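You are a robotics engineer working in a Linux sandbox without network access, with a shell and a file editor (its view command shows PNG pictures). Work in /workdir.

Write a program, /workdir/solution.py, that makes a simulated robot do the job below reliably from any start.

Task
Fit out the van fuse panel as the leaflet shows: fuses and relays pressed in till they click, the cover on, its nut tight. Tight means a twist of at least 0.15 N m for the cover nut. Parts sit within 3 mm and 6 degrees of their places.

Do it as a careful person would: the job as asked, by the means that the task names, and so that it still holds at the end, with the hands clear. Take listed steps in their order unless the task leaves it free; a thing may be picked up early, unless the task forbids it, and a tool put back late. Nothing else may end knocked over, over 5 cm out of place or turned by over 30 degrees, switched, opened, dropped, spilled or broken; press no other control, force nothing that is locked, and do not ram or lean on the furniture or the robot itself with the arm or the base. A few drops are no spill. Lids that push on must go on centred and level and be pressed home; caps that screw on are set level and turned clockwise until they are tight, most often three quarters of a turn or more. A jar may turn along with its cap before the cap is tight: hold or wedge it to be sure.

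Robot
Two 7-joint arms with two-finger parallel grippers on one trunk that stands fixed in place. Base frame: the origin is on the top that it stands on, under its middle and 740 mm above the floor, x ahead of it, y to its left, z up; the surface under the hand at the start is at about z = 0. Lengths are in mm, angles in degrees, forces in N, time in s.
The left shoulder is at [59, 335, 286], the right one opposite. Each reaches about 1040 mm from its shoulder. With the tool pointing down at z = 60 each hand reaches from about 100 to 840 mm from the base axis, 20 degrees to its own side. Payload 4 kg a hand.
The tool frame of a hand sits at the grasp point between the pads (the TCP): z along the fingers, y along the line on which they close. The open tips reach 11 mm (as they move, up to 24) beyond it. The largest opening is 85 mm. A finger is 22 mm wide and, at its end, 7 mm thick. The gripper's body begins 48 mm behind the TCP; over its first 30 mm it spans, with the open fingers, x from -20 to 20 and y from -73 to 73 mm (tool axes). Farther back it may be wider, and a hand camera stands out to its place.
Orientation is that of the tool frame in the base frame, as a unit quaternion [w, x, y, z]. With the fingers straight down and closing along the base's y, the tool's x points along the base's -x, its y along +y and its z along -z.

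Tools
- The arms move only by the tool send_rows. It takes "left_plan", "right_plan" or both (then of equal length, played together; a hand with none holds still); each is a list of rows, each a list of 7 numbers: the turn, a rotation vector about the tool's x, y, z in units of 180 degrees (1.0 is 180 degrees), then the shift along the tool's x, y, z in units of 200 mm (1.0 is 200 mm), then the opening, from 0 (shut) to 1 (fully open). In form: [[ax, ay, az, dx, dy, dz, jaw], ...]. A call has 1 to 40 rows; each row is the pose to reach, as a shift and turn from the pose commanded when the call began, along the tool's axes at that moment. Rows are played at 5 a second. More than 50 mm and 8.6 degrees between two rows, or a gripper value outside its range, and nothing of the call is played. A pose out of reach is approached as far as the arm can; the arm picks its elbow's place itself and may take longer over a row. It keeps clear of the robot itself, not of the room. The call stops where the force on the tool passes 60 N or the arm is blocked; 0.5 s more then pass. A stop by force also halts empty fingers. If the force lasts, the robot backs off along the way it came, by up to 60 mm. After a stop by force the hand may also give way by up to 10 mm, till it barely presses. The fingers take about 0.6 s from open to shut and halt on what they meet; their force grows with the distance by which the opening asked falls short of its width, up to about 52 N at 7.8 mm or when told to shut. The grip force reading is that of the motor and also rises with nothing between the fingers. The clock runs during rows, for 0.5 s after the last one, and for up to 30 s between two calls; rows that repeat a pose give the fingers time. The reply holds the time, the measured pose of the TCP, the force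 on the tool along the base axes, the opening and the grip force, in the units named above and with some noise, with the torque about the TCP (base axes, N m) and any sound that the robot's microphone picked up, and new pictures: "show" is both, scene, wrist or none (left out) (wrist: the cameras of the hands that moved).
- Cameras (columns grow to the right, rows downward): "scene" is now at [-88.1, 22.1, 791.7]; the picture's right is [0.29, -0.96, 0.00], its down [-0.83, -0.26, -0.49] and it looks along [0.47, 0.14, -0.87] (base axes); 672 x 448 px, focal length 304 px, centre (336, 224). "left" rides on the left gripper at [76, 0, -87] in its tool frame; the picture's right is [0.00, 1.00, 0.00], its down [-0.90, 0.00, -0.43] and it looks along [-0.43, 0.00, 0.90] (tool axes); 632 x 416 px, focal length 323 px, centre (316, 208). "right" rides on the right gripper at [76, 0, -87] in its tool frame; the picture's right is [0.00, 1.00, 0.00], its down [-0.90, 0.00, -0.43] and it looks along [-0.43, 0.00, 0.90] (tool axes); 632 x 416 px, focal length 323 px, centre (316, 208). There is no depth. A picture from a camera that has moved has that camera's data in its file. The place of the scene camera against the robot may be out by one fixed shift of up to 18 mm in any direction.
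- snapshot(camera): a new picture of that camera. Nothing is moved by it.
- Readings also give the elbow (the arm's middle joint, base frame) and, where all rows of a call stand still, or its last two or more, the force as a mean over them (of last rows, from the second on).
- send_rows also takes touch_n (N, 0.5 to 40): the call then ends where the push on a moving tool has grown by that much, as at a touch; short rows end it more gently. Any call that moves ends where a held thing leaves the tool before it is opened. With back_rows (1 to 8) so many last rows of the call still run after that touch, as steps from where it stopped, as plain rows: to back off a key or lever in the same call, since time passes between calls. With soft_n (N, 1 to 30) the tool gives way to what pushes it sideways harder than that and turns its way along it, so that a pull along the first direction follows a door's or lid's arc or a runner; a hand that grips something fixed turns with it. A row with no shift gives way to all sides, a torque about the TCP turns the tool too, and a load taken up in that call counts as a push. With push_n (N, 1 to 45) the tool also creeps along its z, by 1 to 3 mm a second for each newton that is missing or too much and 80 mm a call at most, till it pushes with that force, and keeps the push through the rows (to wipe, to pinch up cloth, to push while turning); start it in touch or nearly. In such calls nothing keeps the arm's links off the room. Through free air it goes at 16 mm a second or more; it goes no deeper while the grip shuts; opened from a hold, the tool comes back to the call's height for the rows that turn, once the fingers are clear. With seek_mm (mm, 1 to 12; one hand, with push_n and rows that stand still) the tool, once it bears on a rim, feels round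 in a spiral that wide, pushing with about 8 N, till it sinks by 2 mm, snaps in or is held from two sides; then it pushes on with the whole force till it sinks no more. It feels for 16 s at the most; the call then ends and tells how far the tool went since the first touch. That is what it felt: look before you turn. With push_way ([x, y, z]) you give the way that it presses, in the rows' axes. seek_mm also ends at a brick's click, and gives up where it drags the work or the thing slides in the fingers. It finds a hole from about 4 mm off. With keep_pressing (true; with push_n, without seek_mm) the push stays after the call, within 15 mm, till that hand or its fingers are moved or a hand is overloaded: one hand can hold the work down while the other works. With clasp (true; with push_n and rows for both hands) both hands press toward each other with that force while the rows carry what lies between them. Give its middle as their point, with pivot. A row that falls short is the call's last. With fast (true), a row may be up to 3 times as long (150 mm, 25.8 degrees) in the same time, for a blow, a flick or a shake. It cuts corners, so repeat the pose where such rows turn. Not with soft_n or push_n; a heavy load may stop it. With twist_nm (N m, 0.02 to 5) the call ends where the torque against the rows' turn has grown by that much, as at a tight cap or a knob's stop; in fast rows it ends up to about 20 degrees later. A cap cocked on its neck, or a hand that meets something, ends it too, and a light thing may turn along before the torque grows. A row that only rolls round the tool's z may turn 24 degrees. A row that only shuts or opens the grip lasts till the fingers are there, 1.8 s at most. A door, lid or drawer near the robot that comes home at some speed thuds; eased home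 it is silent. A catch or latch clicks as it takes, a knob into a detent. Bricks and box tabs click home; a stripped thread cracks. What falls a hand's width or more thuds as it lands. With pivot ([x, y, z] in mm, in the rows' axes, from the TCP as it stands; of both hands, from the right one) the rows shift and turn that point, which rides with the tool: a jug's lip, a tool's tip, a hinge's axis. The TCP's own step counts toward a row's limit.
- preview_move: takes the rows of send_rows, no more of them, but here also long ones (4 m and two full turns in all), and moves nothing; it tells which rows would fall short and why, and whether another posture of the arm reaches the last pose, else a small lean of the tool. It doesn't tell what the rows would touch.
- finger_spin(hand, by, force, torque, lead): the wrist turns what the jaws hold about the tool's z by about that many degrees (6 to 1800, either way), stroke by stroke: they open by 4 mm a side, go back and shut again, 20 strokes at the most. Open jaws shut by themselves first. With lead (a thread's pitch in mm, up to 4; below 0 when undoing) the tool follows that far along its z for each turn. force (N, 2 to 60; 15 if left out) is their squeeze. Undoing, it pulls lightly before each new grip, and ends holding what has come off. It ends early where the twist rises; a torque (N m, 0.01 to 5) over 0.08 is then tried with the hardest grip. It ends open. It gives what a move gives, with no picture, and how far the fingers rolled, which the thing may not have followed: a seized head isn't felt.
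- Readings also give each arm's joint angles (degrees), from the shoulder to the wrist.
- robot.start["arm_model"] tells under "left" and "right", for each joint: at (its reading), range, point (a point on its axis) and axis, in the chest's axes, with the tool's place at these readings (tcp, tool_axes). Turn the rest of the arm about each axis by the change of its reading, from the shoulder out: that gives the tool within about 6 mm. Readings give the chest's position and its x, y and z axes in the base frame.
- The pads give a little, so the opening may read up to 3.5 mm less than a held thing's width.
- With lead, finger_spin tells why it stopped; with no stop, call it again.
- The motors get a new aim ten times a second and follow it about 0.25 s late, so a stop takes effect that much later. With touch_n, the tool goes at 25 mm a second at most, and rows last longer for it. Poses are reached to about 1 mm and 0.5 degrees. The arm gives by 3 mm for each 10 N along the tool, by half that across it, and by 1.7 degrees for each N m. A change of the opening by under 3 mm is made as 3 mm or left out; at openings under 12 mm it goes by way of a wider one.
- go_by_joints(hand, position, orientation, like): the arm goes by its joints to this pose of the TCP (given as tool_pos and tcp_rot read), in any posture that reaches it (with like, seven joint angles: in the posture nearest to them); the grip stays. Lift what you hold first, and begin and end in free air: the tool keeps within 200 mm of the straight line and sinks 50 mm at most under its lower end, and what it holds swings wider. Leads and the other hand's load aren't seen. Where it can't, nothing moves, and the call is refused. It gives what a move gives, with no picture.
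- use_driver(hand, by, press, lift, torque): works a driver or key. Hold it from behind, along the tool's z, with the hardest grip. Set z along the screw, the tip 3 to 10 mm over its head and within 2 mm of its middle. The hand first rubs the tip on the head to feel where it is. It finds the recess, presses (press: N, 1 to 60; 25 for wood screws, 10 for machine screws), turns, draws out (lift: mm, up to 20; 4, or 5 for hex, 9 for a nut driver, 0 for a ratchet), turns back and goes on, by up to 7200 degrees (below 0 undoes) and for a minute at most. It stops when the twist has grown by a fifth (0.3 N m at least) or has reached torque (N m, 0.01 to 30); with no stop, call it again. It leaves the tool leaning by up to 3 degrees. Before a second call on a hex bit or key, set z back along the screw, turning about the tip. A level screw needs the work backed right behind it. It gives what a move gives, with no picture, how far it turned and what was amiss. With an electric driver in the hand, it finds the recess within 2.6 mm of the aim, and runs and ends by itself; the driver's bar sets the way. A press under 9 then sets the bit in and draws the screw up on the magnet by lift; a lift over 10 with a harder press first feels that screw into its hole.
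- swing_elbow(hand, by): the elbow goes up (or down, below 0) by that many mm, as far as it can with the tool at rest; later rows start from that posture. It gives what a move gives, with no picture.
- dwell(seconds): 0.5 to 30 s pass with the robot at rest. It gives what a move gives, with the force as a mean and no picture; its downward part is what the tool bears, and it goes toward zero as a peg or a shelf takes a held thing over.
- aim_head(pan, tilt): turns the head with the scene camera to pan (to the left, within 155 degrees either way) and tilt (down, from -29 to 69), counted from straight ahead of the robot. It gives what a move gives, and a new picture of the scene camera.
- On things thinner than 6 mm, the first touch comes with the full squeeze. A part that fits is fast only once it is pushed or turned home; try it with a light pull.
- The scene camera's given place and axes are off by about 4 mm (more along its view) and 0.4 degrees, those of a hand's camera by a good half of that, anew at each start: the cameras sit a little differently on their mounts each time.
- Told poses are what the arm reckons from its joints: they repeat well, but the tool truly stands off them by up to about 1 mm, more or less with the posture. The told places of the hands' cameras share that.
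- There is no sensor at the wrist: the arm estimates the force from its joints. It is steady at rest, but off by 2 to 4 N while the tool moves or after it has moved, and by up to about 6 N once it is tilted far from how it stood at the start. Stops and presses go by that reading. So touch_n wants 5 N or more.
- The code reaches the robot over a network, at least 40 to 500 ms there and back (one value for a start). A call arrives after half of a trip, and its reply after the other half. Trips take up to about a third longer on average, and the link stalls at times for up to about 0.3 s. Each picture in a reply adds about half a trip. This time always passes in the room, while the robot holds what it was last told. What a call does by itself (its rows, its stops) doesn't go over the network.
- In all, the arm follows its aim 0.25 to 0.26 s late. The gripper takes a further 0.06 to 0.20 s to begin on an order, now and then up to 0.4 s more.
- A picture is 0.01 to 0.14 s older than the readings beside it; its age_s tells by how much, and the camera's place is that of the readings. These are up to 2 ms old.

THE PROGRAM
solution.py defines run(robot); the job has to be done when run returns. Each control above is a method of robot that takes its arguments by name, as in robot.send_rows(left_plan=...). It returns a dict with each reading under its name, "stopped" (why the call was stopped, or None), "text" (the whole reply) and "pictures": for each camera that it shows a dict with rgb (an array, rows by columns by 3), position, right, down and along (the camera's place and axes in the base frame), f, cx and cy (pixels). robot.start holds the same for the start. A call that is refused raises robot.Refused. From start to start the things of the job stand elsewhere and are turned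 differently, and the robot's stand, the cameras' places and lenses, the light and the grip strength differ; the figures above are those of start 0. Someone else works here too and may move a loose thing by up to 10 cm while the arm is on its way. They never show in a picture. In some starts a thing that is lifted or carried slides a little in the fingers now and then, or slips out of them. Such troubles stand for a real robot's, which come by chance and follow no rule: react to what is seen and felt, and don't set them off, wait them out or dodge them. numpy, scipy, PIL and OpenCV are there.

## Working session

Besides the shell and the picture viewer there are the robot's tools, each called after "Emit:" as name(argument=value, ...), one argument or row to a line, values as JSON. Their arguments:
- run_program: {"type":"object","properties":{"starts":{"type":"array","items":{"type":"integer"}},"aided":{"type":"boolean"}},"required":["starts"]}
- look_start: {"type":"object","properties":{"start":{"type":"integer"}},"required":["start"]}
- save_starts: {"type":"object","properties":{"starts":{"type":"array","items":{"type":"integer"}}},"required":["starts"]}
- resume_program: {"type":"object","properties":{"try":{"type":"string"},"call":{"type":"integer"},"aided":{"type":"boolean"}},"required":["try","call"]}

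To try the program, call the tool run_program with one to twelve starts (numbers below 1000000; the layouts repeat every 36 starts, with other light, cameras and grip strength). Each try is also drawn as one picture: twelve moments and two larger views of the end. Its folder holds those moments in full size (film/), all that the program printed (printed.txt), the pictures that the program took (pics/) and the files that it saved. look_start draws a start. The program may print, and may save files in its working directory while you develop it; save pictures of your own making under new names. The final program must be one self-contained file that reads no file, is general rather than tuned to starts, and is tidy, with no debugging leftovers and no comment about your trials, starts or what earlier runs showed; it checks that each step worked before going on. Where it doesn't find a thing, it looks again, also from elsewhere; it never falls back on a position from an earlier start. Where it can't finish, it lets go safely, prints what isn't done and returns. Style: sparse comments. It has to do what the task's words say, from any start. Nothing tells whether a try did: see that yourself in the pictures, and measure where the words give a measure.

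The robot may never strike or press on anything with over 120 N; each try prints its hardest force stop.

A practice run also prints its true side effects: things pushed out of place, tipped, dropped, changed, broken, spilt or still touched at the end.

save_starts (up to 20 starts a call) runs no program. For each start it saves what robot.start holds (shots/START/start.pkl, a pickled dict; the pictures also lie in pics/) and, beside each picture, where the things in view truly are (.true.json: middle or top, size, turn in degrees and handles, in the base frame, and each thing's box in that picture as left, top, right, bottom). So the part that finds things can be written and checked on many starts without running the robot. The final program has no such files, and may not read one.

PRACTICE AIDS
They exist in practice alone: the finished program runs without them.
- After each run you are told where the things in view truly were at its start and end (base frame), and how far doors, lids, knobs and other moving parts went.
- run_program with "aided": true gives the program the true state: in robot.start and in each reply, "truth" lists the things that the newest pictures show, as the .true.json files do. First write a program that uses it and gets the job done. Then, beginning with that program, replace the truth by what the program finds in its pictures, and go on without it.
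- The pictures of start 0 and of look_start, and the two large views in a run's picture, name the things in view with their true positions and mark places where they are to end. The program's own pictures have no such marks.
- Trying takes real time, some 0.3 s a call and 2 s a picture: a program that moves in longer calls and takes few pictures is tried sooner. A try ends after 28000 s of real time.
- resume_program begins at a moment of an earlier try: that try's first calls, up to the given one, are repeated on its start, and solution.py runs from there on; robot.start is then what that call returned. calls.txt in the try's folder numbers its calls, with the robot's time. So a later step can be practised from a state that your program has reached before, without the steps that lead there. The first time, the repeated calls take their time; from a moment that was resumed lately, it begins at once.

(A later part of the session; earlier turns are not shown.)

```bash
cd /workdir/dev/src; cat 10_base* 20_see* 30_models*
```

```text
import collections
import contextlib
import functools
import itertools
import re

import cv2
import numpy as np
from scipy import ndimage
from scipy.spatial.distance import cdist
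from scipy.spatial.transform import Rotation

X, Y, Z = np.eye(3)
HANDS = ("left", "right")


def turn(axis, degrees):
    return Rotation.from_rotvec(unit(axis) * np.radians(degrees)).as_matrix()


def unit(v):
    v = np.asarray(v, float)
    return v / np.maximum(np.linalg.norm(v, axis=-1, keepdims=True), 1e-12)


def norm(v):
    return np.linalg.norm(v, axis=-1)


class Pose:
    """A rigid frame. `a * b` chains two frames, `a(points)` maps points out of a."""

    def __init__(self, p=(0, 0, 0), R=np.eye(3)):
        self.p, self.R = np.array(p, float), np.array(R, float)

    def __mul__(self, other):
        return Pose(self(other.p), self.R @ other.R)

    def __call__(self, points):
        return np.asarray(points, float) @ self.R.T + self.p

    @property
    def inv(self):
        return Pose(-self.R.T @ self.p, self.R.T)

    @property
    def rotvec(self):
        return Rotation.from_matrix(self.R).as_rotvec()

    def shifted(self, by):
        return Pose(self.p + by, self.R)

    def back(self, by):
        return self.shifted(-by * self.R[:, 2])

    def nudged(self, step):
        """Shift by step[:3] and turn by step[3:] about the frame's own origin, in outer axes."""
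        return Pose(self.p + step[:3], Rotation.from_rotvec(step[3:]).as_matrix() @ self.R)

    def apart(self, other):
        return norm(self.p - other.p), np.degrees(norm((self.inv * other).rotvec))


def frame(p, z, y):
    z = unit(z)
    x = unit(np.cross(y, z))
    return Pose(p, np.column_stack([x, np.cross(z, x), z]))


def flat(x, y, yaw, z=0.0):
    return Pose((x, y, z), turn(Z, yaw))


def yaw_of(v):
    return np.degrees(np.arctan2(v[1], v[0]))


def grid(*axes):
    return np.stack(np.meshgrid(*axes, indexing="ij"), -1).reshape(-1, len(axes))


class Chain:
    """Kinematics of one arm, for many postures at once."""

    def __init__(self, start, hand):
        model = start["arm_model"][hand]
        chest = Pose(start["chest position"], np.transpose(start["chest axes"]))
        self.limits = np.array(model["range"], float)
        self.points, self.axes = chest(model["point"]), unit(np.array(model["axis"]) @ chest.R.T)
        tool = chest * Pose(model["tcp"], Rotation.from_matrix(np.transpose(model["tool_axes"])).as_matrix())
        R, t = self.links(-np.array([model["at"]]))
        self.home = Pose(t[0, 6], R[0, 6]) * tool
        self.points = np.einsum("kij,kj->ki", R[0], self.points) + t[0]
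        self.axes = np.einsum("kij,kj->ki", R[0], self.axes)

    def links(self, Q):
        K = np.cross(np.eye(3), self.axes[:, None])
        a = np.radians(Q)[..., None, None]
        R = np.eye(3) + np.sin(a) * K + (1 - np.cos(a)) * (K @ K)
        t = self.points - np.einsum("nkij,kj->nki", R, self.points)
        for k in range(1, 7):
            t[:, k] = np.einsum("nij,nj->ni", R[:, k - 1], t[:, k]) + t[:, k - 1]
            R[:, k] = R[:, k - 1] @ R[:, k]
        return R, t

    def tools(self, Q):
        R, t = self.links(Q)
        return R[:, 6] @ self.home.p + t[:, 6], R[:, 6] @ self.home.R

    def tool(self, q):
        p, R = self.tools(np.array([q], float))
        return Pose(p[0], R[0])

    def settle(self, Q, p, rot, steps=5):
        """The nearest postures that put the tool at p, rot, and which of them get there within the limits."""
        Q = np.array(Q, float)
        for step in range(steps + 1):
            R, t = self.links(Q)
            tcp = R[:, 6] @ self.home.p + t[:, 6]
            off = rot @ (R[:, 6] @ self.home.R).transpose(0, 2, 1)
            error = np.hstack([p - tcp, 200 * Rotation.from_matrix(off).as_rotvec()])
            if step == steps:
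                break
            axes = np.einsum("nkij,kj->nki", R, self.axes)
            arms = tcp[:, None] - np.einsum("nkij,kj->nki", R, self.points) - t
            J = np.concatenate([np.cross(axes, arms), 200 * axes], 2)
            move = np.degrees(J @ np.linalg.solve(J.transpose(0, 2, 1) @ J + 20 * np.eye(6), error[..., None]))[..., 0]
            Q += move * np.minimum(1, 25 / np.maximum(np.abs(move).max(1, keepdims=True), 1e-9))
        return Q, (norm(error) < 0.5) & (self.slack(Q) > 0)

    def slack(self, Q):
        return np.minimum(Q - self.limits[:, 0], self.limits[:, 1] - Q).min(-1) - 3

    def postures(self, poses, swivels=np.arange(-88, 89, 22)):
        """Joint angles that reach the poses, and the index of the pose that each one reaches."""
        p, rot = np.array([a.p for a in poses]), np.array([a.R for a in poses])
        shoulder, elbow, wrist = self.points[[1, 3, 5]]
        upper, fore = elbow[2] - shoulder[2], wrist[2] - elbow[2]
        reach = p - (self.home.p[2] - wrist[2]) * rot[:, :, 2] - shoulder
        near = np.flatnonzero((norm(reach) > 235) & (norm(reach) < upper + fore - 8))
        if not len(near):
            return np.zeros((0, 7)), near
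        index, swivel, flip, twist = grid(near, swivels, (1, -1), (1, -1)).T
        way, span = unit(reach[index]), norm(reach[index])[:, None]
        side = unit(np.cross(Z, way))
        swivel = np.radians(swivel)[:, None]
        out = np.cos(swivel) * np.cross(way, side) + np.sin(swivel) * side
        along = (upper ** 2 - fore ** 2 + span ** 2) / (2 * span)
        up = unit(along * way + np.sqrt(upper ** 2 - along ** 2) * out)
        on = unit(span * way - upper * up)
        hinge = unit(np.cross(up, on))
        first = np.stack([np.cross(hinge, up), hinge, up], -1)
        second = np.stack([np.cross(hinge, on), hinge, on], -1)
        last = second.transpose(0, 2, 1) @ rot[index] @ self.home.R.T

        def euler(M, sign):
            return [np.arctan2(sign * M[:, 1, 2], sign * M[:, 0, 2]), sign * np.arccos(np.clip(M[:, 2, 2], -1, 1)),
                    np.arctan2(sign * M[:, 2, 1], -sign * M[:, 2, 0])]

        Q = np.degrees(np.column_stack(euler(first, flip) + [np.arccos((up * on).sum(1))] + euler(last, twist)))
        Q *= np.sign(self.axes.sum(1))
        keep = self.slack(Q) > -4
        if not keep.any():
            return Q[keep], index[keep]
        Q, good = self.settle(Q[keep], p[index[keep]], rot[index[keep]], 3)
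        return Q[good], index[keep][good]


class Box:
    def __init__(self, low, high):
        low, high = np.array(low, float), np.array(high, float)
        self.middle, self.half = (low + high) / 2, np.abs(high - low) / 2

    def corners(self, grow=0.0):
        return self.middle + (self.half + grow) * grid((-1, 1), (-1, 1), (-1, 1))

    def skin(self, step):
        points = grid(*[np.linspace(-1, 1, int(np.ceil(2 * h / step)) + 1) for h in self.half])
        return self.middle + self.half * points[np.abs(points).max(1) == 1]

    def edges(self):
        for k, s, t in itertools.product(range(3), (-1, 1), (-1, 1)):
            a, b, c = np.roll(np.eye(3), -k, 0)
            middle = self.middle + self.half * (s * b + t * c)
            yield middle - self.half * a, middle + self.half * a, s * b, t * c

    def spots(self, paint, step, normals=(X, Y, Z, -X, -Y, -Z)):
        """Patches of the faces: middle, normal, area and paint."""
        for normal in normals:
            counts = np.where(normal, 1, np.maximum(1, np.round(2 * self.half / step))).astype(int)
            area = np.prod(np.where(normal, 1, 2 * self.half / counts))
            for cell in grid(*[(2 * np.arange(n) + 1) / n - 1 for n in counts]):
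                yield self.middle + self.half * (cell + normal), normal, area, paint

    def blocks(self, eye, points, grow=0.0):
        """Whether the box cuts the lines from the eye to the points."""
        enter, leave = 0.0, 1.0
        for k in range(3):
            way = points[..., k] - eye[..., k]
            way = np.where(np.abs(way) < 1e-9, 1e-9, way)
            middle, half = (self.middle[k] - eye[..., k]) / way, (self.half[k] + grow) / np.abs(way)
            enter, leave = np.maximum(enter, middle - half), np.minimum(leave, middle + half)
        return enter < leave


def rectangle(x0, x1, y0, y1, z):
    ring = np.array([(x0, y0, z), (x1, y0, z), (x1, y1, z), (x0, y1, z)], float)
    return [(a, b, Z, Z) for a, b in zip(ring, np.roll(ring, -1, 0))]


def circle(radius, z, sides=24):
    angles = np.linspace(0, 2 * np.pi, sides + 1)
    ring = np.column_stack([radius * np.cos(angles), radius * np.sin(angles), np.full(sides + 1, z)])
    return [(a, b, Z, unit((a + b) * (1, 1, 0))) for a, b in zip(ring, ring[1:])]


class Outline:
    """Points along a thing's edges, each with the two faces that meet there, and the boxes that hide them."""

    def __init__(self, edges, solids, step):
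        self.solids = solids
        rows = []
        for a, b, one, other in edges:
            count = max(1, int(norm(b - a) / step))
            for s in (np.arange(count) + 0.5) / count:
                rows.append((a + s * (b - a), unit(b - a), one, other))
        self.points, self.along, self.one, self.other = np.array(rows, float).transpose(1, 0, 2)

    def visible(self, eye):
        """Which points the eye sees, and which of all lie on the silhouette."""
        sight = unit(eye - self.points)
        one, other = (sight * self.one).sum(1), (sight * self.other).sum(1)
        rim = np.minimum(one, other) < 0.02
        seen = (np.maximum(one, other) > 0.02) & (rim | (np.minimum(one, other) > 0.2))
        for solid in self.solids:
            seen &= ~solid.blocks(eye, self.points + 0.3 * sight, -0.05)
        return seen, rim


class Coat:
    """Patches of a thing's surface with their paints, and the box that may hide them."""

    def __init__(self, spots, core, blur):
        points, normals, areas, paints = zip(*spots)
        self.points, self.normals, self.areas = np.array(points), np.array(normals), np.array(areas)
        self.paints = {paint: np.flatnonzero(np.array(paints) == paint) for paint in sorted(set(paints))}
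        self.own = np.array([not paint.startswith("not ") for paint in paints])
        self.core, self.blur = core, blur


# Colours are taken relative to the table's. Hue range and least saturation of the strong ones:
TABLE_TINT = np.array([0.83, 1, 0.82], np.float32)
HUES = {"red": (-14, 13, 0.33), "orange": (13, 32, 0.48), "yellow": (33, 60, 0.53), "green": (102, 150, 0.33),
        "blue": (198, 240, 0.33), "tan": (20, 48, 0.25)}


def ramp(value, zero, width):
    return np.clip((value - zero) / width, -1, 1)


def band(value, low, high, width):
    return np.minimum(ramp(value, low, width), ramp(value, high, -width))


class Lens:
    """What is learnt of a camera: the corrections to its told pose, and how the table looks in it."""

    def __init__(self):
        self.shift, self.fix, self.table = np.zeros(3), Pose(), 80 * TABLE_TINT


class View:
    """One picture. `screens` are posed boxes, `balls` spheres, that show the robot itself."""

    def __init__(self, picture, lens):
        self.rgb = np.asarray(picture["rgb"], np.float32)
        axes = np.column_stack([picture["right"], picture["down"], picture["along"]])
        self.told = Pose(picture["position"], Rotation.from_matrix(axes).as_matrix())
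        self.lens, self.screens, self.balls = lens, [], np.zeros((0, 4))
        self.f, self.centre = picture["f"], np.array([picture["cx"], picture["cy"]]) - 0.5
        self.size = np.array(self.rgb.shape[1::-1])
        self.tone = cv2.GaussianBlur(np.sqrt(self.rgb + 8), (0, 0), 0.7)
        smooth = cv2.blur(self.rgb, (5, 5)) + 2
        red, blue = np.log(smooth[..., 0] / smooth[..., 1]), np.log(smooth[..., 2] / smooth[..., 1])
        plain = (red > -0.4) & (red < -0.08) & (blue > -0.38) & (blue < -0.04) & (smooth[..., 1] > 35)
        plain = ndimage.minimum_filter(plain, 9)
        if plain.mean() > 0.02:
            lens.table = np.median(self.rgb[plain], 0)
        self.colour = cv2.GaussianBlur(self.rgb, (0, 0), 0.6) / lens.table * TABLE_TINT + 0.02
        self.mask()

    @property
    def pose(self):
        return self.told.shifted(self.lens.shift) * self.lens.fix

    def pixels(self, local):
        return self.centre + self.f * local[..., :2] / np.maximum(local[..., 2:], 1)

    def project(self, points):
        return self.pixels(self.pose.inv(points))

    def scale(self, points):
        """Pixels per mm."""
        return self.f / norm(points - self.pose.p)

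    def inside(self, uv, border=3):
        return ((uv > border) & (uv < self.size - 1 - border)).all(-1)

    def on_plane(self, uv, z):
        uv = (np.asarray(uv, float) - self.centre) / self.f
        way = np.concatenate([uv, np.ones_like(uv[..., :1])], -1) @ self.pose.R.T
        return self.pose.p + way * (z - self.pose.p[2]) / np.minimum(way[..., 2:], -1e-3)

    def mask(self, screens=()):
        """From now on, leave out the pixels that show the robot or these screens."""
        screens = self.screens + list(screens)
        hulls = [pose(box.corners())[:, None] + grow * BALL for pose, boxes, grow in screens for box in boxes]
        hulls += [ball[:3] + ball[3] * BALL for ball in self.balls]
        self.open, self.maps, camera = np.ones(self.rgb.shape[:2], np.uint8), {}, self.pose.inv
        for hull in hulls:
            local = camera(np.maximum(hull.reshape(-1, 3), (-np.inf, -np.inf, 0)))
            if local[:, 2].max() > 20:
                local[:, 2] = np.maximum(local[:, 2], 20)
                cv2.fillConvexPoly(self.open, cv2.convexHull(np.round(self.pixels(local)).astype(np.int32)), 0)

    def sees(self, points):
        local = self.pose.inv(points)
        uv = self.pixels(local)
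        return (local[..., 2] > 30) & self.inside(uv) & (sample(self.open, uv) > 0)

    def clarity(self, model, pose):
        """Pixels per mm on a thing, less for what is hidden of it."""
        return self.scale(pose.p) * self.sees(pose(model.coat.points[model.coat.own])).mean() ** 2

    def paint(self, name, blur=0.0):
        """For each pixel, from -1 to 1, whether it has that paint; 0 where nothing can be told."""
        blur = 0 if blur < 0.6 else round(2 * np.log2(blur)) / 2 + 1
        if (name, blur) not in self.maps:
            self.maps[name, blur] = cv2.GaussianBlur(self.paint(name), (0, 0), 2 ** (blur - 1)) if blur \
                else (self.likeness(name) * self.open).astype(np.float32)
        return self.maps[name, blur]

    def likeness(self, name):
        if name.startswith("not "):
            return -np.maximum(self.likeness(name[4:]), 0)
        hue, saturation, bright = cv2.split(cv2.cvtColor(self.colour, cv2.COLOR_RGB2HSV))
        if name in HUES:
            low, high, least = HUES[name]
            least *= 0.8 if self.told.p[2] > 600 else 1  # from afar, small things blur into the table
            hued = band((hue + 60) % 360 - 60, low, high, 3)
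            return np.minimum.reduce([hued, ramp(saturation, least, 0.07), ramp(bright, 0.25, 0.1)])
< truncated lines 352-414 >
...e, shifts):
        """For each shift of the pose, the share of the outline near edges; those that the shifts move count most."""
        seen = outline.visible(pose.inv(self.pose.p))[0]
        points = pose(outline.points[seen])
        along = unit(self.project(points + outline.along[seen] @ pose.R.T) - self.project(points))
        way = np.round(np.arctan2(along[:, 1], along[:, 0]) * 8 / np.pi) % 8
        uv = self.project(points + shifts[:, None])
        weight = (uv * along[:, ::-1] * (1, -1)).sum(2).std(0) + 0.1
        shown = self.inside(uv) * sample(self.open, uv)
        weight *= shown.any(0)
        return np.where(shown, sample(self.creases, uv + np.outer(way, (0, self.size[1]))), 0.2) @ weight / max(weight.sum(), 1)

    def match(self, outline, local, reach):
        """Seek the outline's edges in the picture, across themselves; `local` is its pose in the camera's frame."""
        seen, rim = outline.visible(local.inv.p)
        uv = self.pixels(local(outline.points))
        index = np.flatnonzero(seen & self.inside(uv, reach + 2) & (sample(self.open, uv) > 0))
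        uv = uv[index]
        along = unit(self.pixels(local(outline.points[index] + 0.1 * outline.along[index])) - uv)
        across = along[:, ::-1] * (1, -1)
        steps = np.arange(-reach - 1, reach + 1.01, 0.5)
        lines = uv[:, None] + steps[:, None] * across[:, None]
        profile = sum(sample(self.tone, lines + s * along[:, None]) for s in (-1, 0, 1)) / 3
        slope = norm(profile[:, 2:] - profile[:, :-2])
        before, here, after = slope[:, :-2], slope[:, 1:-1], slope[:, 2:]
        merit = np.sqrt(here) * (here >= before) * (here >= after) * np.exp(-0.7 * (steps[2:-2] / reach) ** 2)
        best = np.arange(len(index)), merit.argmax(1)
        a, b, c = before[best], here[best], after[best]
        offset = steps[2:-2][best[1]] + 0.25 * np.clip((c - a) / np.maximum(2 * b - a - c, 1e-6), -1, 1)
        weight = np.clip((b - 0.08) / 0.4, 0, 1) * (merit[best] > 0) * np.where(rim[index], 1, 0.6)
        return index, across, (uv * across).sum(1) + offset, weight


BALL = 1.06 * unit(np.delete(grid(*[(-1, 0, 1)] * 3), 13, 0))


def sample(image, uv):
    spots = np.clip(uv.reshape(-1, 2), -9, 9999).astype(np.float32)
    count = len(spots)
    spots = np.vstack([spots, np.zeros((512 - count % 512, 2), np.float32)]).reshape(-1, 512, 2)
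    values = cv2.remap(image, spots, None, cv2.INTER_LINEAR)
    return values.reshape(-1, *image.shape[2:])[:count].reshape(uv.shape[:-1] + image.shape[2:])


def align(sights, place, spread, reaches=(6, 4, 3, 2, 2)):
    """Move outlines onto the edges in pictures.

    sights: (outline, view) pairs. place(x) gives their poses in the cameras' frames; x starts at zero and is
    expected within `spread`. Returns x and the share of the edge points that were found in place.
    """
    spread = np.asarray(spread, float)
    x, share = np.zeros(len(spread)), 0.0
    for reach in reaches:
        found = [view.match(outline, local, reach) for (outline, view), local in zip(sights, place(x))]
        weight = np.concatenate([m[3] for m in found])
        if len(weight) < 8:
            return x, 0.0

        def misfit(x):
            return np.concatenate([(view.pixels(local(outline.points[m[0]])) * m[1]).sum(1) - m[2]
                                   for (outline, view), local, m in zip(sights, place(x), found)])

        error = misfit(x)
        J = np.column_stack([(misfit(x + d) - error) * 1e3 for d in np.diag(spread) / 1e3])
        step = np.zeros(len(x))
        for scale in reach * np.array([0.6, 0.4, 0.3, 0.25]):
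            w = weight / (1 + ((error + J @ step) / scale) ** 2) ** 2
            step = -np.linalg.solve((J.T * w) @ J + np.eye(len(x)), (J.T * w) @ error + x / spread)
        x = x + step * spread
        share = np.mean(np.minimum(2 * weight, 1) * (np.abs(error + J @ step) < 1))
    return x, share


def freedoms(shifts, turns, mm, degrees):
    """The ways in which a pose may vary, each with its usual size."""
    return np.array([np.r_[mm * np.array(v), 0, 0, 0] for v in shifts]
                    + [np.r_[0, 0, 0, np.radians(degrees) * np.array(v)] for v in turns])


def climb(views, coat, colour, pose, ways, rounds=7):
    """The pose nearby where the coat agrees best with the pictures, its votes, and the area that it covers."""
    rng = np.random.default_rng(0)
    for k in range(rounds):
        steps = rng.normal(size=(14 * len(ways), len(ways))) @ ways * 0.65 ** k
        steps[0] = 0
        p, R = pose.p + steps[:, :3], Rotation.from_rotvec(steps[:, 3:]).as_matrix() @ pose.R
        votes, area = np.sum([view.agreement(coat, colour, p, R) for view in views], 0)
        best = votes.argmax()
        pose = Pose(p[best], R[best])
    return pose, votes[best], area[best]


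def snap(views, outline, pose, ways, reaches=(4, 3, 2, 2), slack=0.0):
    """The pose nearby where the outline lies on the pictures' edges, and the share of it that does.

    Each camera may be off sideways by about `slack` mm.
    """
    cameras, n = [view.pose.inv for view in views], len(ways)

    def place(x):
        moved, shifts = pose.nudged(x[:n] @ ways), x[n:].reshape(-1, 2) if slack else np.zeros((len(views), 2))
        return [camera.shifted((*slack * shift, 0)) * moved for camera, shift in zip(cameras, shifts)]

    x, share = align([(outline, view) for view in views], place, np.ones(n + 2 * len(views) * bool(slack)), reaches)
    return pose.nudged(x[:n] @ ways), share


class Model:
    """A kind of thing: the boxes that it fills, its look, and the ways in which it can rest (which axis is up)."""

    def __init__(self, boxes, coat, outline=None, rests=(Z,), turns=range(0, 180, 10)):
        self.boxes, self.body, self.coat, self.outline = boxes, boxes[0], coat, outline
        self.corners = np.vstack([box.corners() for box in boxes])
        low, high = self.corners.min(0), self.corners.max(0)
        half = (high - low) / 2
        count = int(np.ceil(half[0] / half[1]))
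        self.balls = np.array([(*((low + high) / 2 + x * X), norm(half / (count, 1, 1)))
                               for x in half[0] * (np.arange(1, 2 * count) / count - 1)])
        self.rests = [[turn(Z, yaw) @ frame((0, 0, 0), up, np.roll(up, -1)).R.T for yaw in turns] for up in rests]


def plug_model(thick, wide, tall, bevel, pin_rows, pin_span, pin_length, pin_paint, marks=()):
    """A fuse or relay, from its body's middle: z runs from the pins to the head, x across the pins' flat side."""
    half = np.array([thick, wide, tall]) / 2
    body = Box(-half, half)
    pins = [Box((x - 0.4, s * pin_span[0], -half[2] - pin_length), (x + 0.4, s * pin_span[1], -half[2]))
            for x in pin_rows for s in (-1, 1)]
    spots = list(body.spots("own", 5.5)) + [spot for pin in pins for spot in pin.spots(pin_paint, 4, (X, -X))]
    rounded = Box(bevel - half, half - bevel)
    edges = list(rounded.edges()) + [e for pin in pins for e in pin.edges() if norm(e[1] - e[0]) > 2 and e[0][2] < -half[2]]
    edges += [edge for x in marks for edge in rectangle(x - 0.8, x + 0.8, -10, 10, half[2] + 0.1)]
    reach = pin_rows[-1] + 0.4, pin_span[1], -half[2]
    boxes = [body, Box((-reach[0], -reach[1], reach[2] - pin_length), reach)]
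    return Model(boxes, Coat(spots, body, 1.6), Outline(edges, [rounded] + pins, 1.5), (X, Y, -Z, Z), range(0, 360, 15))


# The panel's frame: on the table under the stud, x away from the terminals, y away from the label.
BOARD_TOP, LEDGE, POCKET_FLOOR, BLOCK_TOP, STUD_TOP = 12.0, 26.0, 30.0, 34.0, 78.0
FUSE_SLOTS, RELAY_SLOTS = (-72, -48, -24, 24, 48, 72), (-112, 112)


def panel_model():
    board, skirt = Box((-190, -70, 0), (170, 60, BOARD_TOP)), Box((-141.8, -29.7, BOARD_TOP), (141.8, 29.7, LEDGE))
    block = Box((-136.4, -24.5, LEDGE), (136.4, 24.5, BLOCK_TOP))
    stud, terminals = Box((-3, -3, BLOCK_TOP), (3, 3, STUD_TOP)), Box((-178, -25, BOARD_TOP), (-142, 25, 32))
    edges = rectangle(-136.4, 136.4, -24.5, 24.5, BLOCK_TOP) + list(skirt.edges())
    edges += rectangle(-189.8, 169.8, -69.8, 59.8, BOARD_TOP - 0.6) + rectangle(-135.2, 135.2, -62.2, -33.9, BOARD_TOP)
    for x in FUSE_SLOTS:
        edges += rectangle(x - 5.1, x + 5.1, -15, 15, BLOCK_TOP)
    for x in RELAY_SLOTS:
        edges += rectangle(x - 14.65, x + 14.65, -14.65, 14.65, BLOCK_TOP)
        for slit in (x - 8, x + 8):
            edges += rectangle(slit - 1.3, slit + 1.3, -11.2, 11.2, POCKET_FLOOR)
    rims = [Box((-136.4, s * 15, LEDGE), (136.4, s * 24.5, BLOCK_TOP)) for s in (-1, 1)]
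    solids = [Box((-136.4, -24.5, LEDGE), (136.4, 24.5, POCKET_FLOOR)), skirt, stud, terminals] + rims
    faces = [("dark", -136, 136, -24, 24, BLOCK_TOP), ("light", -135, 135, -62, -34, BOARD_TOP),
             ("tan", -142, 142, 30, 60, BOARD_TOP), ("tan", 142, 170, -70, 60, BOARD_TOP),
             ("tan", -190, -142, -70, -25, BOARD_TOP), ("tan", -190, -142, 25, 60, BOARD_TOP)]
    spots = [spot for paint, x0, x1, y0, y1, z in faces for spot in Box((x0, y0, 0), (x1, y1, z)).spots(paint, 20, (Z,))]
    coat = Coat(spots, Box((-138, -26, 0), (138, 26, BLOCK_TOP)), 5)
    return Model([board, skirt, block, stud, terminals], coat, Outline(edges, solids, 3), turns=range(0, 360, 10))


def slab_model(length, width, height, paint, side_paint, edges=None):
    box = Box((-length / 2, -width / 2, 0), (length / 2, width / 2, height))
    verge = [Box((-length / 2, s * (width / 2 + 3), 0), (length / 2, s * (width / 2 + 18), 0)) for s in (-1, 1)]
    verge += [Box((s * (length / 2 + 3), -width / 2, 0), (s * (length / 2 + 18), width / 2, 0)) for s in (-1, 1)]
    spots = [*box.spots(paint, 17, (Z,)), *box.spots(side_paint, 17, (X, Y, -X, -Y))]
    spots += [spot for strip in verge for spot in strip.spots("not " + paint, 24, (Z,))]
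    return Model([box], Coat(spots, box, 5), Outline(edges or list(box.edges()), [box], 4))


def rolled(degrees):
    """A turn of the cover about its long axis."""
    return Pose(COVER.body.middle, turn(X, degrees)) * Pose(-COVER.body.middle)


def nut_model():
    """A knurled disc with a collar under it."""
    spots, edges = [], []
    for s, face, bore in ((1, 7, 3), (-1, -3, 3.7)):
        edges += [(a, b, s * Z, side) for a, b, _, side in circle(12.15, face - 0.3 * s)]
        edges += [(a, b, s * Z, s * Z) for a, b, _, _ in circle(bore, 7 * s, 10)]
        spots += [(a, s * Z, 25, "own") for a, *_ in circle(10, face, 12) + circle(5.6, 7 * s, 6)]
        spots += [(a, unit(a * (1, 1, 0)), 24, "own") for a, *_ in circle(12.2, 2 + 2.5 * s, 16)]
        spots += [(7 * s * Z, s * Z, 60, "not yellow")]
    edges += [(a, b, -Z, -Z) for a, b, _, _ in circle(7.3, -6.5, 20)]
    slices = [Box((-a, -b, -3), (a, b, 7)) for a, b in ((12.2, 3), (10.6, 7), (7, 10.6), (3, 12.2))]
    model = Model(slices + [Box((-6, -6, -7), (6, 6, 0))], Coat(spots, None, 1.4), Outline(edges, [], 1.5), (Z, X, -Z),
                  range(0, 360, 30))
    model.body = Box((-12.2, -12.2, -7), (12.2, 12.2, 7))
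    return model


def leaflet_model():
    """A sheet that leans back on a prop; x runs along its foot, and it faces -y."""
    half, foot, ridge, top = 210, 96, 38, 265
    up = np.array([0, foot + ridge, top])
    normal = unit(np.cross(X, up))

    def patches(xs, shares, area, paint):
        return [(x * X - foot * Y + share * up, normal, area, paint) for x, share in grid(xs, shares)]

    xs, shares = np.linspace(-190, 190, 10), np.linspace(0.06, 0.94, 7)
    spots = patches(xs, shares, 1800, "paper") + patches((-228, 228), shares, 3000, "not paper")
    spots += patches(xs, [1.06], 3000, "not paper") + [((x, -foot - 16, 0), Z, 3000, "not paper") for x in xs]
    steps = [Box((-half, -foot + (foot + ridge) * h, top * h), (half, foot - (foot - ridge) * h, top * (h + 0.1)))
             for h in np.arange(10) / 10]
    return Model(steps, Coat(spots, None, 10), turns=range(0, 360, 10))


PANEL, NUT, LEAFLET = panel_model(), nut_model(), leaflet_model()
FUSE = plug_model(8.9, 29.1, 21.3, 0.45, (0,), (4.45, 12.5), 12.7, "grey")
RELAY = plug_model(28, 28, 25, 0.2, (-8, 8), (3.9, 10.3), 11, "yellow", (-8, 8))
COVER = slab_model(280, 56, 36, "clear", "clear",
                   rectangle(-140, 140, -28, 28, 36) + [(a, b, Z, Z) for a, b, _, _ in circle(3.6, 36, 16)] * 3)
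FALLEN_COVER = Model(COVER.boxes, Coat(COVER.body.spots("veiled", 11), None, 2.5), Outline(COVER.body.edges(), COVER.boxes, 4), (Z, Y))
COVER_HOLE = Outline([(a, b, Z, -Z) for a, b, _, _ in circle(3.6, 35, 16)], [], 4)
FUSE_HOLDER, RELAY_HOLDER = (slab_model(length, 50, 16, "light", "grey") for length in (250, 110))
SPARE_FUSE, LABEL = Box((-5, -15, 16), (5, 15, 38)), Box((-135, -62, BOARD_TOP - 1), (135, -34, BOARD_TOP))
FUSE_HOLDER.boxes.append(SPARE_FUSE)

# The hand, in its tool frame.
DOWN = np.diag([-1.0, 1, -1])
MOUNT = Pose((75.65, 0, -86.9), np.column_stack([Y, turn(Y, -25.45) @ -X, turn(Y, -25.45) @ Z]))
FULL_OPEN = 85.2
GIVE = 0.3  # mm per N along the tool


def tip_reach(opening):
    return -32.6 + np.sqrt(57.15 ** 2 - (opening / 2 - 5.8) ** 2)


def hand_boxes(opening):
    half, tip = opening / 2, tip_reach(opening)
    boxes = []
    for s in (-1, 1):
        boxes += [Box((-11, s * half, tip - 37.5), (11, s * (half + 7.5), tip)),
                  Box((-11, s * half, tip - 37.5), (11, s * (half + 13.5), tip - 5.5)),
                  Box((-19.5, s * half, tip - 54), (19.5, s * (half + 19), tip - 37)),
                  Box((-14, s * half, tip - 56), (14, s * (half + 33), tip - 41)),
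                  Box((-19.5, s * half / 3, tip - 72), (19.5, s * min(half + 45, 75), tip - 54))]
    return boxes + [Box((-20, -64 - half / 4, -92), (20, 64 + half / 4, -48)), Box((-57, -19, -132), (-30, 19, -80)),
                    Box((-39, -39, -150), (39, 39, -86))]


WRIST_BALLS = np.array([(0, 0, -110, 44), (0, 0, -150, 43), (0, 0, -195, 42), (0, 0, -240, 42), (-42, 0, -105, 33),
                        (80, 0, -97, 23), (52, 0, -113, 14), (52, -30, -157, 22), (52, 0, -157, 22), (52, 30, -157, 22)], float)


def hand_balls(opening):
    half, tip = opening / 2, tip_reach(opening)
    balls = [(0, 0, -72, 38)]
    for s in (-1, 1):
        balls += [(0, s * (half + 5), tip - 8, 13), (0, s * (half + 7), tip - 26, 15), (0, s * (half + 16), tip - 49, 22),
                  (0, s * (44 + half / 4), -68, 26)]
    return np.vstack([WRIST_BALLS, balls])


@functools.cache
def hand_skin(opening):
    return np.vstack([box.skin(5 if box.middle[2] > -20 else 9) for box in hand_boxes(opening)])


# Joint, share of the way to the next joint, and radius of the balls that fill an arm.
ARM_BALLS = [(0, 0.2, 50), (0, 0.6, 52), (1, 0, 64), (1, 0.3, 54), (1, 0.6, 48), (2, 0, 48), (2, 0.35, 48),
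             (2, 0.7, 54), (3, 0, 63), (3, 0.3, 52), (3, 0.55, 44), (3, 0.8, 42), (4, 0, 42), (4, 0.5, 46), (5, 0, 52)]
FIXED_END, ARM_END = 3, len(ARM_BALLS)
WRIST_END = ARM_END + len(WRIST_BALLS)
BUMP = 40  # the radius reckoned for an unseen thing that an arm has met
```

```bash
cd /workdir/dev/src; sed -n 178,255p 20_see.py; cat 40_room* 50_drive*
```

```text
        if name.startswith("not "):
            return -np.maximum(self.likeness(name[4:]), 0)
        hue, saturation, bright = cv2.split(cv2.cvtColor(self.colour, cv2.COLOR_RGB2HSV))
        if name in HUES:
            low, high, least = HUES[name]
            least *= 0.8 if self.told.p[2] > 600 else 1  # from afar, small things blur into the table
            hued = band((hue + 60) % 360 - 60, low, high, 3)
            return np.minimum.reduce([hued, ramp(saturation, least, 0.07), ramp(bright, 0.25, 0.1)])
        red, blue = np.log(self.colour[..., 0] / self.colour[..., 1]), np.log(self.colour[..., 2] / self.colour[..., 1])
        grey = np.minimum(band(red, -0.09, 0.15, 0.04), band(blue, -0.25, 0.25, 0.06))
        if name == "grey":
            return np.minimum(grey, np.clip(bright - 0.3, 0.15, 1))
        if name == "paper":
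            return np.minimum.reduce([band(red, -0.08, 0.2, 0.04), band(blue, -0.45, 0.1, 0.06), np.clip(bright - 0.2, 0, 1)])
        if name == "light":
            return np.minimum(grey, ramp(bright, 0.95, 0.2))
        if name == "dark":
            return np.minimum(ramp(red, -0.1, 0.04), ramp(bright, 0.95, -0.15))
        table = np.minimum.reduce([band(red, -0.32, -0.1, 0.04), band(blue, -0.36, -0.06, 0.04), ramp(bright, 0.4, 0.1)])
        if name == "table":
            return table
        # Clear plastic looks paler and bluer than the table round it.
        haze = cv2.GaussianBlur(blue + 0.5 * np.log(bright), (0, 0), 1)
        size = tuple(self.size // 8)
        weight = cv2.resize(((table > 0) & (self.open > 0)).astype(np.float32), size, interpolation=cv2.INTER_AREA) > 0.99
        level, small = 0.0, cv2.resize(haze, size, interpolation=cv2.INTER_AREA)
        keep = weight
        for _ in range(3):
            level = cv2.GaussianBlur(small * keep, (0, 0), 7) / (cv2.GaussianBlur(np.float32(keep), (0, 0), 7) + 1e-9)
            keep = weight & (small < level + 0.04)
        hazy = ramp(haze - cv2.resize(level, tuple(self.size)), 0.055, 0.04)
        if name == "bare":
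            return np.minimum(table, -hazy)
        clear = np.minimum.reduce([hazy, band(red, -0.32, -0.02, 0.03), ramp(blue, 0.2, -0.05)])
        if name == "clear":
            return clear
        # Whatever lies under it is veiled: neither dark nor strong in colour.
        pale = np.minimum(band(red, -0.09, 0.11, 0.03), band(blue, -0.24, 0.2, 0.05))
        return np.minimum(np.maximum(clear, pale), ramp(bright, 0.77, 0.08))

    def agreement(self, coat, colour, p, R):
        """For each pose, how many pixels speak for the coat there less those against it, and how many it covers."""
        camera = self.pose
        p, R = (p - camera.p) @ camera.R, camera.R.T @ R
        eye = -np.einsum("nji,nj->ni", R, p)[:, None]
        local = coat.points @ R.transpose(0, 2, 1) + p[:, None]
        facing = np.maximum(((eye - coat.points) * coat.normals).sum(2), 0)
        weight = coat.areas * facing / norm(local) * np.minimum(self.f / norm(local), 3 / coat.blur) ** 2 * (local[..., 2] > 30)
        if coat.core is not None:
            weight *= ~coat.core.blocks(eye, coat.points, -0.2)
        uv = self.pixels(local)
        blur = coat.blur * self.f / np.median(norm(p))
        votes = sum((weight[:, index] * sample(self.paint(colour if paint == "own" else paint, blur), uv[:, index])).sum(1)
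                    for paint, index in coat.paints.items())
        return votes, (weight * sample(self.open, uv)) @ coat.own

    def creases(self):
        """How near each pixel is to an edge; eight maps, one below the other, for the ways in which it may run."""
        gx, gy = (cv2.Sobel(self.tone, cv2.CV_32F, k, 1 - k) / 8 for k in (1, 0))
        steepest, maps = np.sqrt((gx ** 2 + gy ** 2).sum(2)), []
        for angle in np.arange(8) * np.pi / 8:
            across = np.array([-np.sin(angle), np.cos(angle)], np.float32)
            slope = norm(gx * across[0] + gy * across[1])
            beside = [cv2.warpAffine(slope, np.c_[np.eye(2), s * across], tuple(self.size)) for s in (-1, 1)]
            crest = (slope >= np.maximum(*beside)) * (slope > 0.85 * steepest) * np.clip((slope - 0.06) / 0.2, 0, 1)
            crest = crest.astype(np.float32)
            maps.append(np.maximum.reduce([cv2.dilate(crest, np.ones((k, k))) * (1.2 - 0.2 * k) for k in (1, 3, 5)]))
        return np.vstack(maps)

    def trace(self, outline, pose, shifts):
        """For each shift of the pose, the share of the outline near edges; those that the shifts move count most."""
        seen = outline.visible(pose.inv(self.pose.p))[0]
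        points = pose(outline.points[seen])
        along = unit(self.project(points + outline.along[seen] @ pose.R.T) - self.project(points))
        way = np.round(np.arctan2(along[:, 1], along[:, 0]) * 8 / np.pi) % 8
        uv = self.project(points + shifts[:, None])
        weight = (uv * along[:, ::-1] * (1, -1)).sum(2).std(0) + 0.1


class Failed(Exception):
    """A step didn't work out; it may be tried again."""


class Stuck(Exception):
    """The job can't go on."""


class Thing:
    """`sharp` is the pixels per mm of the picture that its pose comes from, `fit` how well it matched there.

    It is `sure` if the latest picture showed it well, and `studied` if it was measured from several sides.
    """

    def __init__(self, name, model, pose, sharp=0.0, fit=0.0):
        self.name, self.model, self.pose, self.sharp, self.fit = name, model, pose, sharp, fit
        self.sure = self.studied = self.fitted = False

    def blocks(self):
        return [(self.pose * Pose(box.middle), box.half, 0) for box in self.model.boxes]

    def screen(self, grow):
        return self.pose, self.model.boxes, grow


def rod(a, b, radius):
    a, b = np.array(a, float), np.array(b, float)
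    return frame((a + b) / 2, b - a, Y), np.array([0, 0, norm(b - a) / 2]), radius


TRUNK = [rod((0, 0, 0), (0, 0, 35), 48), rod((-3, 0, 100), (-160, 0, 755), 24), rod((-150, 0, 790), (-105, 0, 795), 70),
         (Pose((-33, 0, 88)), np.array([105, 28, 13]), 1)]


def hand_blocks(pose, opening):
    return [(pose * Pose(box.middle), box.half, 0) for box in hand_boxes(opening)] \
        + [(pose * Pose(ball[:3]), np.zeros(3), ball[3]) for ball in WRIST_BALLS]


class Room:
    """Rounded boxes that the arms must keep off, and the table; `back` is a frame on its back edge, y pointing out."""

    def __init__(self, blocks, back=None, feet=None):
        self.back, self.feet = back, feet
        self.p, self.R = np.array([b[0].p for b in blocks]), np.array([b[0].R for b in blocks])
        self.half, self.round = np.array([b[1] for b in blocks], float), np.array([b[2] for b in blocks], float)
        self.extent = np.einsum("bij,bj->bi", np.abs(self.R), self.half) + self.round[:, None]

    def gap(self, points, horizon=100):
        """Distance from each point to the nearest box, up to the horizon."""
        spots = points.reshape(-1, 3)
        gap = np.full(len(spots), float(horizon))
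        x, y, z = np.ascontiguousarray(spots.T)
        for p, R, half, radius, extent in zip(self.p, self.R, self.half, self.round, self.extent + horizon):
            near = np.flatnonzero((z < p[2] + extent[2]) & (np.abs(x - p[0]) < extent[0]) & (np.abs(y - p[1]) < extent[1]))
            if len(near):
                out = np.abs((spots[near] - p) @ R) - half
                gap[near] = np.minimum(gap[near], norm(np.maximum(out, 0)) + np.minimum(out.max(1), 0) - radius)
        return gap.reshape(points.shape[:-1])

    def clearance(self, balls):
        """For each posture's balls, their distance from the boxes, the table and the arm's own lower links."""
        moving = balls[:, FIXED_END:]
        gap = (np.minimum(self.gap(moving[..., :3]), moving[..., 2]) - moving[..., 3]).min(1)
        return np.minimum(gap, ball_gap(balls[:, ARM_END - 1:], balls[:, :6]))

    def leeway(self, balls):
        """How far each ball keeps from the strip along the back edge, into which plants or the like may hang."""
        if self.back is None:
            return np.full(balls.shape[:-1], -1.0)
        reach = norm(balls[..., None, :2] - self.feet).min(-1)
        strip = np.clip(np.minimum(1.3 * reach - 50, balls[..., 2]), 25, 175)
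        return -self.back.inv(balls[..., :3])[..., 1] - balls[..., 3] - strip


def ball_gap(a, b):
    """Least distance between two sets of balls (x, y, z, radius), for each set along the leading axes."""
    square = (a[..., :3] ** 2).sum(-1)[..., None] + (b[..., :3] ** 2).sum(-1)[..., None, :] \
        - 2 * a[..., :3] @ np.swapaxes(b[..., :3], -1, -2)
    return (np.sqrt(np.maximum(square, 0)) - a[..., None, 3] - b[..., None, :, 3]).min((-1, -2))


class Arm:
    """`aim` is the pose commanded, `trail` the waypoints so far; `grip` is the `held` thing's pose in the tool's frame.

    Each of the `bumps` holds, for each ball, a place that it had better keep away from.
    """

    def __init__(self, start, name):
        self.name, self.chain, self.lens = name, Chain(start, name), Lens()
        points = self.chain.points
        self.ball_links = [k for k, _, _ in ARM_BALLS]
        self.ball_homes = np.array([(*(points[k] + s * (points[k + 1] - points[k])), r) for k, s, r in ARM_BALLS])
        self.foot = rod(points[0] * (1, 1, 0), points[0], 53)
        self.held, self.grip, self.trail, self.bumps = None, None, [], np.zeros((0, WRIST_END, 3))
        self.read(start)
        self.aim, self.jaw = self.pose, min(self.width, FULL_OPEN)

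    def read(self, reply):
        w, *v = reply[self.name + "_tcp_rot"]
        self.pose = Pose(reply[self.name + "_tool_pos"], Rotation.from_quat([*v, w]).as_matrix())
        self.q, self.width = np.array(reply[self.name + "_joint angles"], float), reply[self.name + "_width"]
        self.force = np.array(reply[self.name + "_wrist_force"], float)
        if self.held:
            self.held.pose = self.pose * self.grip

    def balls(self, Q, opening=None, load=None):
        """The arm's balls, from the shoulder out, then the hand's and those of what it carries."""
        R, t = self.chain.links(np.atleast_2d(Q))
        hand = hand_balls(self.width if opening is None else opening)
        if load is not None:
            hand = np.vstack([hand, load])
        homes = np.vstack([self.ball_homes[:, :3], self.chain.home(hand[:, :3])])
        links = self.ball_links + [6] * len(hand)
        centres = np.einsum("nkij,kj->nki", R[:, links], homes) + t[:, links]
        radii = np.broadcast_to(np.r_[self.ball_homes[:, 3], hand[:, 3]][:, None], (*centres.shape[:2], 1))
        return np.concatenate([centres, radii], 2)

    def holds(self):
        width = span(self.held.model, self.grip)
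        return max(self.jaw + 1.5, width - 5) < self.width < width + 3

    def load(self):
        return None if self.held is None else placed(self.held.model.balls, self.grip)


def bent(Q):
    """From 0 for a stretched arm, which would hit hard, to 1 for one with a well bent elbow."""
    return np.clip((Q[:, 3] - 25) / 20, 0, 1)


def span(model, grip):
    return np.ptp(grip(model.corners)[:, 1])


def placed(balls, pose):
    return np.column_stack([pose(balls[:, :3]), balls[:, 3]])


def find_path(arm, goal, gaps, rng, tries=300):
    """Joint waypoints to the goal along which none of the gaps(Q) is below zero, or below what it is at the ends."""
    chain, start, trail = arm.chain, arm.q, arm.trail[-8:]
    ends = np.array([start, goal])
    end_gaps = gaps(ends)

    def free(a, b):
        Q = np.linspace(a, b, int(np.abs(a - b)[:4].sum() / 2 + np.abs(a - b)[4:].sum() / 6) + 2)
        eased = end_gaps - 1 + 0.5 * np.abs(Q[:, None] - ends).max(2, keepdims=True)
        return Q, (gaps(Q) >= np.minimum(0, eased.min(1))).all(1)

    def grow(tree, parents, target):
        nearest = int(norm((np.array(tree) - target) * (1, 1, 1, 1, 0.5, 0.5, 0.2)).argmin())
        Q, good = free(tree[nearest], target)
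        count = len(Q) if good.all() else int(good.argmin()) - 2
        if count < 3 and not good.all():
            return None
        tree.append(Q[count - 1])
        parents.append(nearest)
        return good.all()

    def branch(tree, parents):
        index, nodes = len(tree) - 1, []
        while index is not None:
            nodes.append(tree[index])
            index = parents[index]
        return nodes

    if free(start, goal)[1].all():
        return [start, goal]
    sides, path = [([start], [None]), ([goal], [None])], None
    for k in range(tries):
        one, other = sides[k % 2], sides[1 - k % 2]
        target = start + rng.random() * (goal - start) + rng.normal(size=7) * (12 + 70 * k / tries)
        target = np.clip(target, chain.limits[:, 0] + 5, chain.limits[:, 1] - 5)
        if trail and k > 20 and one is sides[0]:
            target = trail.pop()
        if grow(*one, target) is not None and grow(*other, one[0][-1]):
            path = branch(*sides[0])[::-1] + branch(*sides[1])[1:]
            break
    for _ in range(40 if path else 0):
        (i, s), (j, t) = [divmod(v, 1) for v in np.sort(rng.random(2)) * (len(path) - 1)]
        i, j = int(i), int(j)
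        a, b = path[i] + s * (path[i + 1] - path[i]), path[j] + t * (path[j + 1] - path[j])
        if j > i and free(a, b)[1].all():
            path = path[:i + 1] + [a, b] + path[j + 1:]
    kept = [0]
    while path and kept[-1] < len(path) - 1:
        i = kept[-1]
        kept.append(next((j for j in range(len(path) - 1, i + 1, -1) if free(path[i], path[j])[1].all()), i + 1))
    return path and [path[i] for i in kept]


class Driver:
    """The robot's calls, with a record of where the arms are, what stands round them and what was heard."""

    def __init__(self, robot):
        self.robot, self.rng = robot, np.random.default_rng(0)
        self.arms = [Arm(robot.start, name) for name in HANDS]
        self.free, self.head = self.arms, Lens()
        self.things, self.walls, self.back, self.snapped = [], [], None, False
        self.clock, self.deadline = 0.0, np.inf

    def tries(self, most):
        return itertools.takewhile(lambda _: self.clock < self.deadline, range(most))

    def other(self, arm):
        return self.arms[1 - self.arms.index(arm)]

    def room(self, without=None):
        skipped = [without] + [arm.held for arm in self.arms]
        blocks = [block for thing in self.things if thing not in skipped for block in thing.blocks()]
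        feet = [arm.foot for arm in self.arms]
        blocks += [(Pose(ball[:3]), np.zeros(3), ball[3]) for arm in self.arms if arm not in self.free for ball in arm.balls(arm.q)[0]]
        return Room(TRUNK + feet + self.walls + blocks, self.back, [foot[0].p[:2] for foot in feet])

    def call(self, control, **arguments):
        try:
            reply = getattr(self.robot, control)(**arguments)
        except self.robot.Refused as refusal:
            raise Failed(f"{control} was refused: {refusal}") from None
        if "left_tool_pos" in reply:
            for arm in self.arms:
                arm.read(reply)
        self.clock = reply.get("clock", self.clock)
        self.snapped |= bool(re.search("heard:.*(snap|click)", reply["text"]))
        return reply

    def view(self, picture, arm=None):
        view, grow = View(picture, arm.lens if arm else self.head), 2 if arm else 12
        view.arm = arm
        posts = TRUNK[:2] + TRUNK[3:] + [a.foot for a in self.arms]
        view.screens = [(pose, [Box(-half, half)], radius) for pose, half, radius in posts]
        view.screens += [(a.pose, hand_boxes(a.width), grow) for a in self.arms if a is not arm]
        view.balls = np.vstack([a.balls(a.q)[0, :ARM_END if a is arm else WRIST_END] for a in self.arms]) + (0, 0, 0, grow)
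        if arm:
            view.tool = Pose(arm.pose.p, view.told.R @ MOUNT.R.T)
            view.told = view.tool * MOUNT
            view.screens.append((view.tool, hand_boxes(arm.width)[:10], 1))
        view.mask()
        return view

    def look(self, arm=None):
        camera = arm.name if arm else "scene"
        return self.view(self.call("snapshot", camera=camera)["pictures"][camera], arm)

    def look_round(self, pan):
        return self.view(self.call("aim_head", pan=pan, tilt=60)["pictures"]["scene"])

    def move(self, arm, *poses, jaw=None, step=25, hold=1, **options):
        """Go straight through the poses; the jaw takes its new opening from the first row on."""
        if jaw is not None:
            arm.jaw = float(np.clip(jaw, 0, FULL_OPEN))
        origin, way = arm.aim, []
        poses = [origin, *(poses or [origin])]
        step = max(step, sum(a.apart(b)[0] for a, b in itertools.pairwise(poses)) / 25)
        for a, b in itertools.pairwise(poses):
            far, angle = a.apart(b)
            change = np.r_[b.p - a.p, Pose(R=b.R @ a.R.T).rotvec]
            count = int(max(1, np.ceil(far / step), np.ceil(angle / 6)))
            way += [a.nudged(change * k / count) for k in range(1, count + 1)]
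        local = [origin.inv * pose for pose in way + way[-1:] * hold]
        rows = [[*(pose.rotvec / np.pi).tolist(), *(pose.p / 200).tolist(), arm.jaw / FULL_OPEN] for pose in local]
        reply = self.call("send_rows", **{arm.name + "_plan": rows}, **options)
        far, angle = arm.pose.apart(way[-1])
        if reply["stopped"]:
            arm.aim = arm.pose
        elif "push_n" in options:
            arm.aim = arm.pose.back(GIVE * arm.force @ arm.pose.R[:, 2])
        else:
            arm.aim = arm.pose if (far > 1.8 or angle > 2) and norm(arm.force) < 6 else way[-1]
        return reply

    def push(self, arm, newtons, *poses, **options):
        """Press straight down."""
        self.move(arm, *poses, push_n=newtons, push_way=(-Z @ arm.aim.R).tolist(), **options)

    def swing(self, arm, q, target=None):
        """Go by the joints to a posture, in legs that keep near the straight line; tells whether nothing was in the way."""
        legs = [q]
        while legs:
            leg = legs[-1]
            p = arm.chain.tools(np.linspace(arm.q, leg, 15))[0]
            line = p[-1] - p[0]
            stray = norm(p - p[0] - np.clip((p - p[0]) @ line / max(line @ line, 1), 0, 1)[:, None] * line).max()
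            pose = target if target is not None and len(legs) == 1 else arm.chain.tool(leg)
            x, y, z, w = Rotation.from_matrix(pose.R).as_quat().tolist()
            try:
                if stray > 120 or p[:, 2].min() < min(p[0, 2], p[-1, 2]) - 25:
                    raise Failed("the way is crooked")
                reply = self.call("go_by_joints", hand=arm.name, position=pose.p.tolist(), orientation=[w, x, y, z],
                                  like=leg.tolist())
            except Failed:
                if np.abs(leg - arm.q).max() < 10:
                    raise
                legs.append((arm.q + leg) / 2)
                continue
            arm.aim = arm.pose if reply["stopped"] or arm.pose.apart(pose)[0] > 5 else pose
            if "left the tool" in (reply["stopped"] or ""):
                raise Failed(f"something fell from the {arm.name} hand")
            if arm.aim is not pose or "leant" in reply["text"]:
                return False
            if norm(np.diff(arm.balls([arm.q, legs.pop()]), axis=0)).max() > 50:
                raise Failed(f"the {arm.name} arm took another posture")
        return True

    def route(self, arm, q, margin=20, dip=None):
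        """Waypoints to a posture; with `dip` they may go that much deeper than their ends into the strip at the back."""
        room, load, other = self.room(), arm.load(), self.other(arm)
        other = other.balls(other.q, load=other.load())[0]
        depth = 0 if dip is None else dip - room.leeway(arm.balls([arm.q, q], load=load)).min(initial=0)

        def gaps(Q):
            balls = arm.balls(Q, load=load)
            gap = np.minimum(room.clearance(balls), ball_gap(balls[:, FIXED_END:], other)) - margin
            bump = norm(balls[:, None, :WRIST_END, :3] - arm.bumps).min((1, 2), initial=1e3) - BUMP
            upright = norm(balls[:, ARM_END - 1, :2] - arm.foot[0].p[:2]) - 100  # a wrist over the shoulder is singular
            return np.column_stack([gap, bump, upright + depth, room.leeway(balls).min(1) + depth * bent(Q)])

        return find_path(arm, q, gaps, self.rng)

    def follow(self, arm, path, target=None):
        """Go along the waypoints, step by step where something may hang in the way; after a bump, back off and note it."""
        room, stops = self.room(), [arm.q]
        for a, b in itertools.pairwise(path):
            Q = np.linspace(a, b, int(3 * np.abs(a - b).sum()) + 2)
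            balls = arm.balls(Q)
            steps = np.cumsum((norm(np.diff(balls, axis=0)) * (room.leeway(balls[1:]) < 0)).max(1)) // 9
            stops += [*Q[1:-1][np.diff(steps) > 0], b]
        arm.trail += path[:-1]
        for k in range(1, len(stops)):
            if not self.swing(arm, stops[k], target if k == len(stops) - 1 else None):
                before, aimed, touching = arm.balls([stops[k - 1], stops[k], arm.q])[:, :WRIST_END]
                ahead = unit(-arm.force if norm(arm.force) > 6 else (aimed - before)[:, :3])
                suspect = (room.leeway(touching) < 0) & (norm(aimed - before) > 2)
                arm.bumps = np.r_[arm.bumps, [np.where(suspect[:, None], touching[:, :3] + BUMP * ahead, np.inf)]]
                for q in stops[:k][:-5:-1]:
                    self.swing(arm, q)
                raise Failed(f"something is in the {arm.name} arm's way")
```

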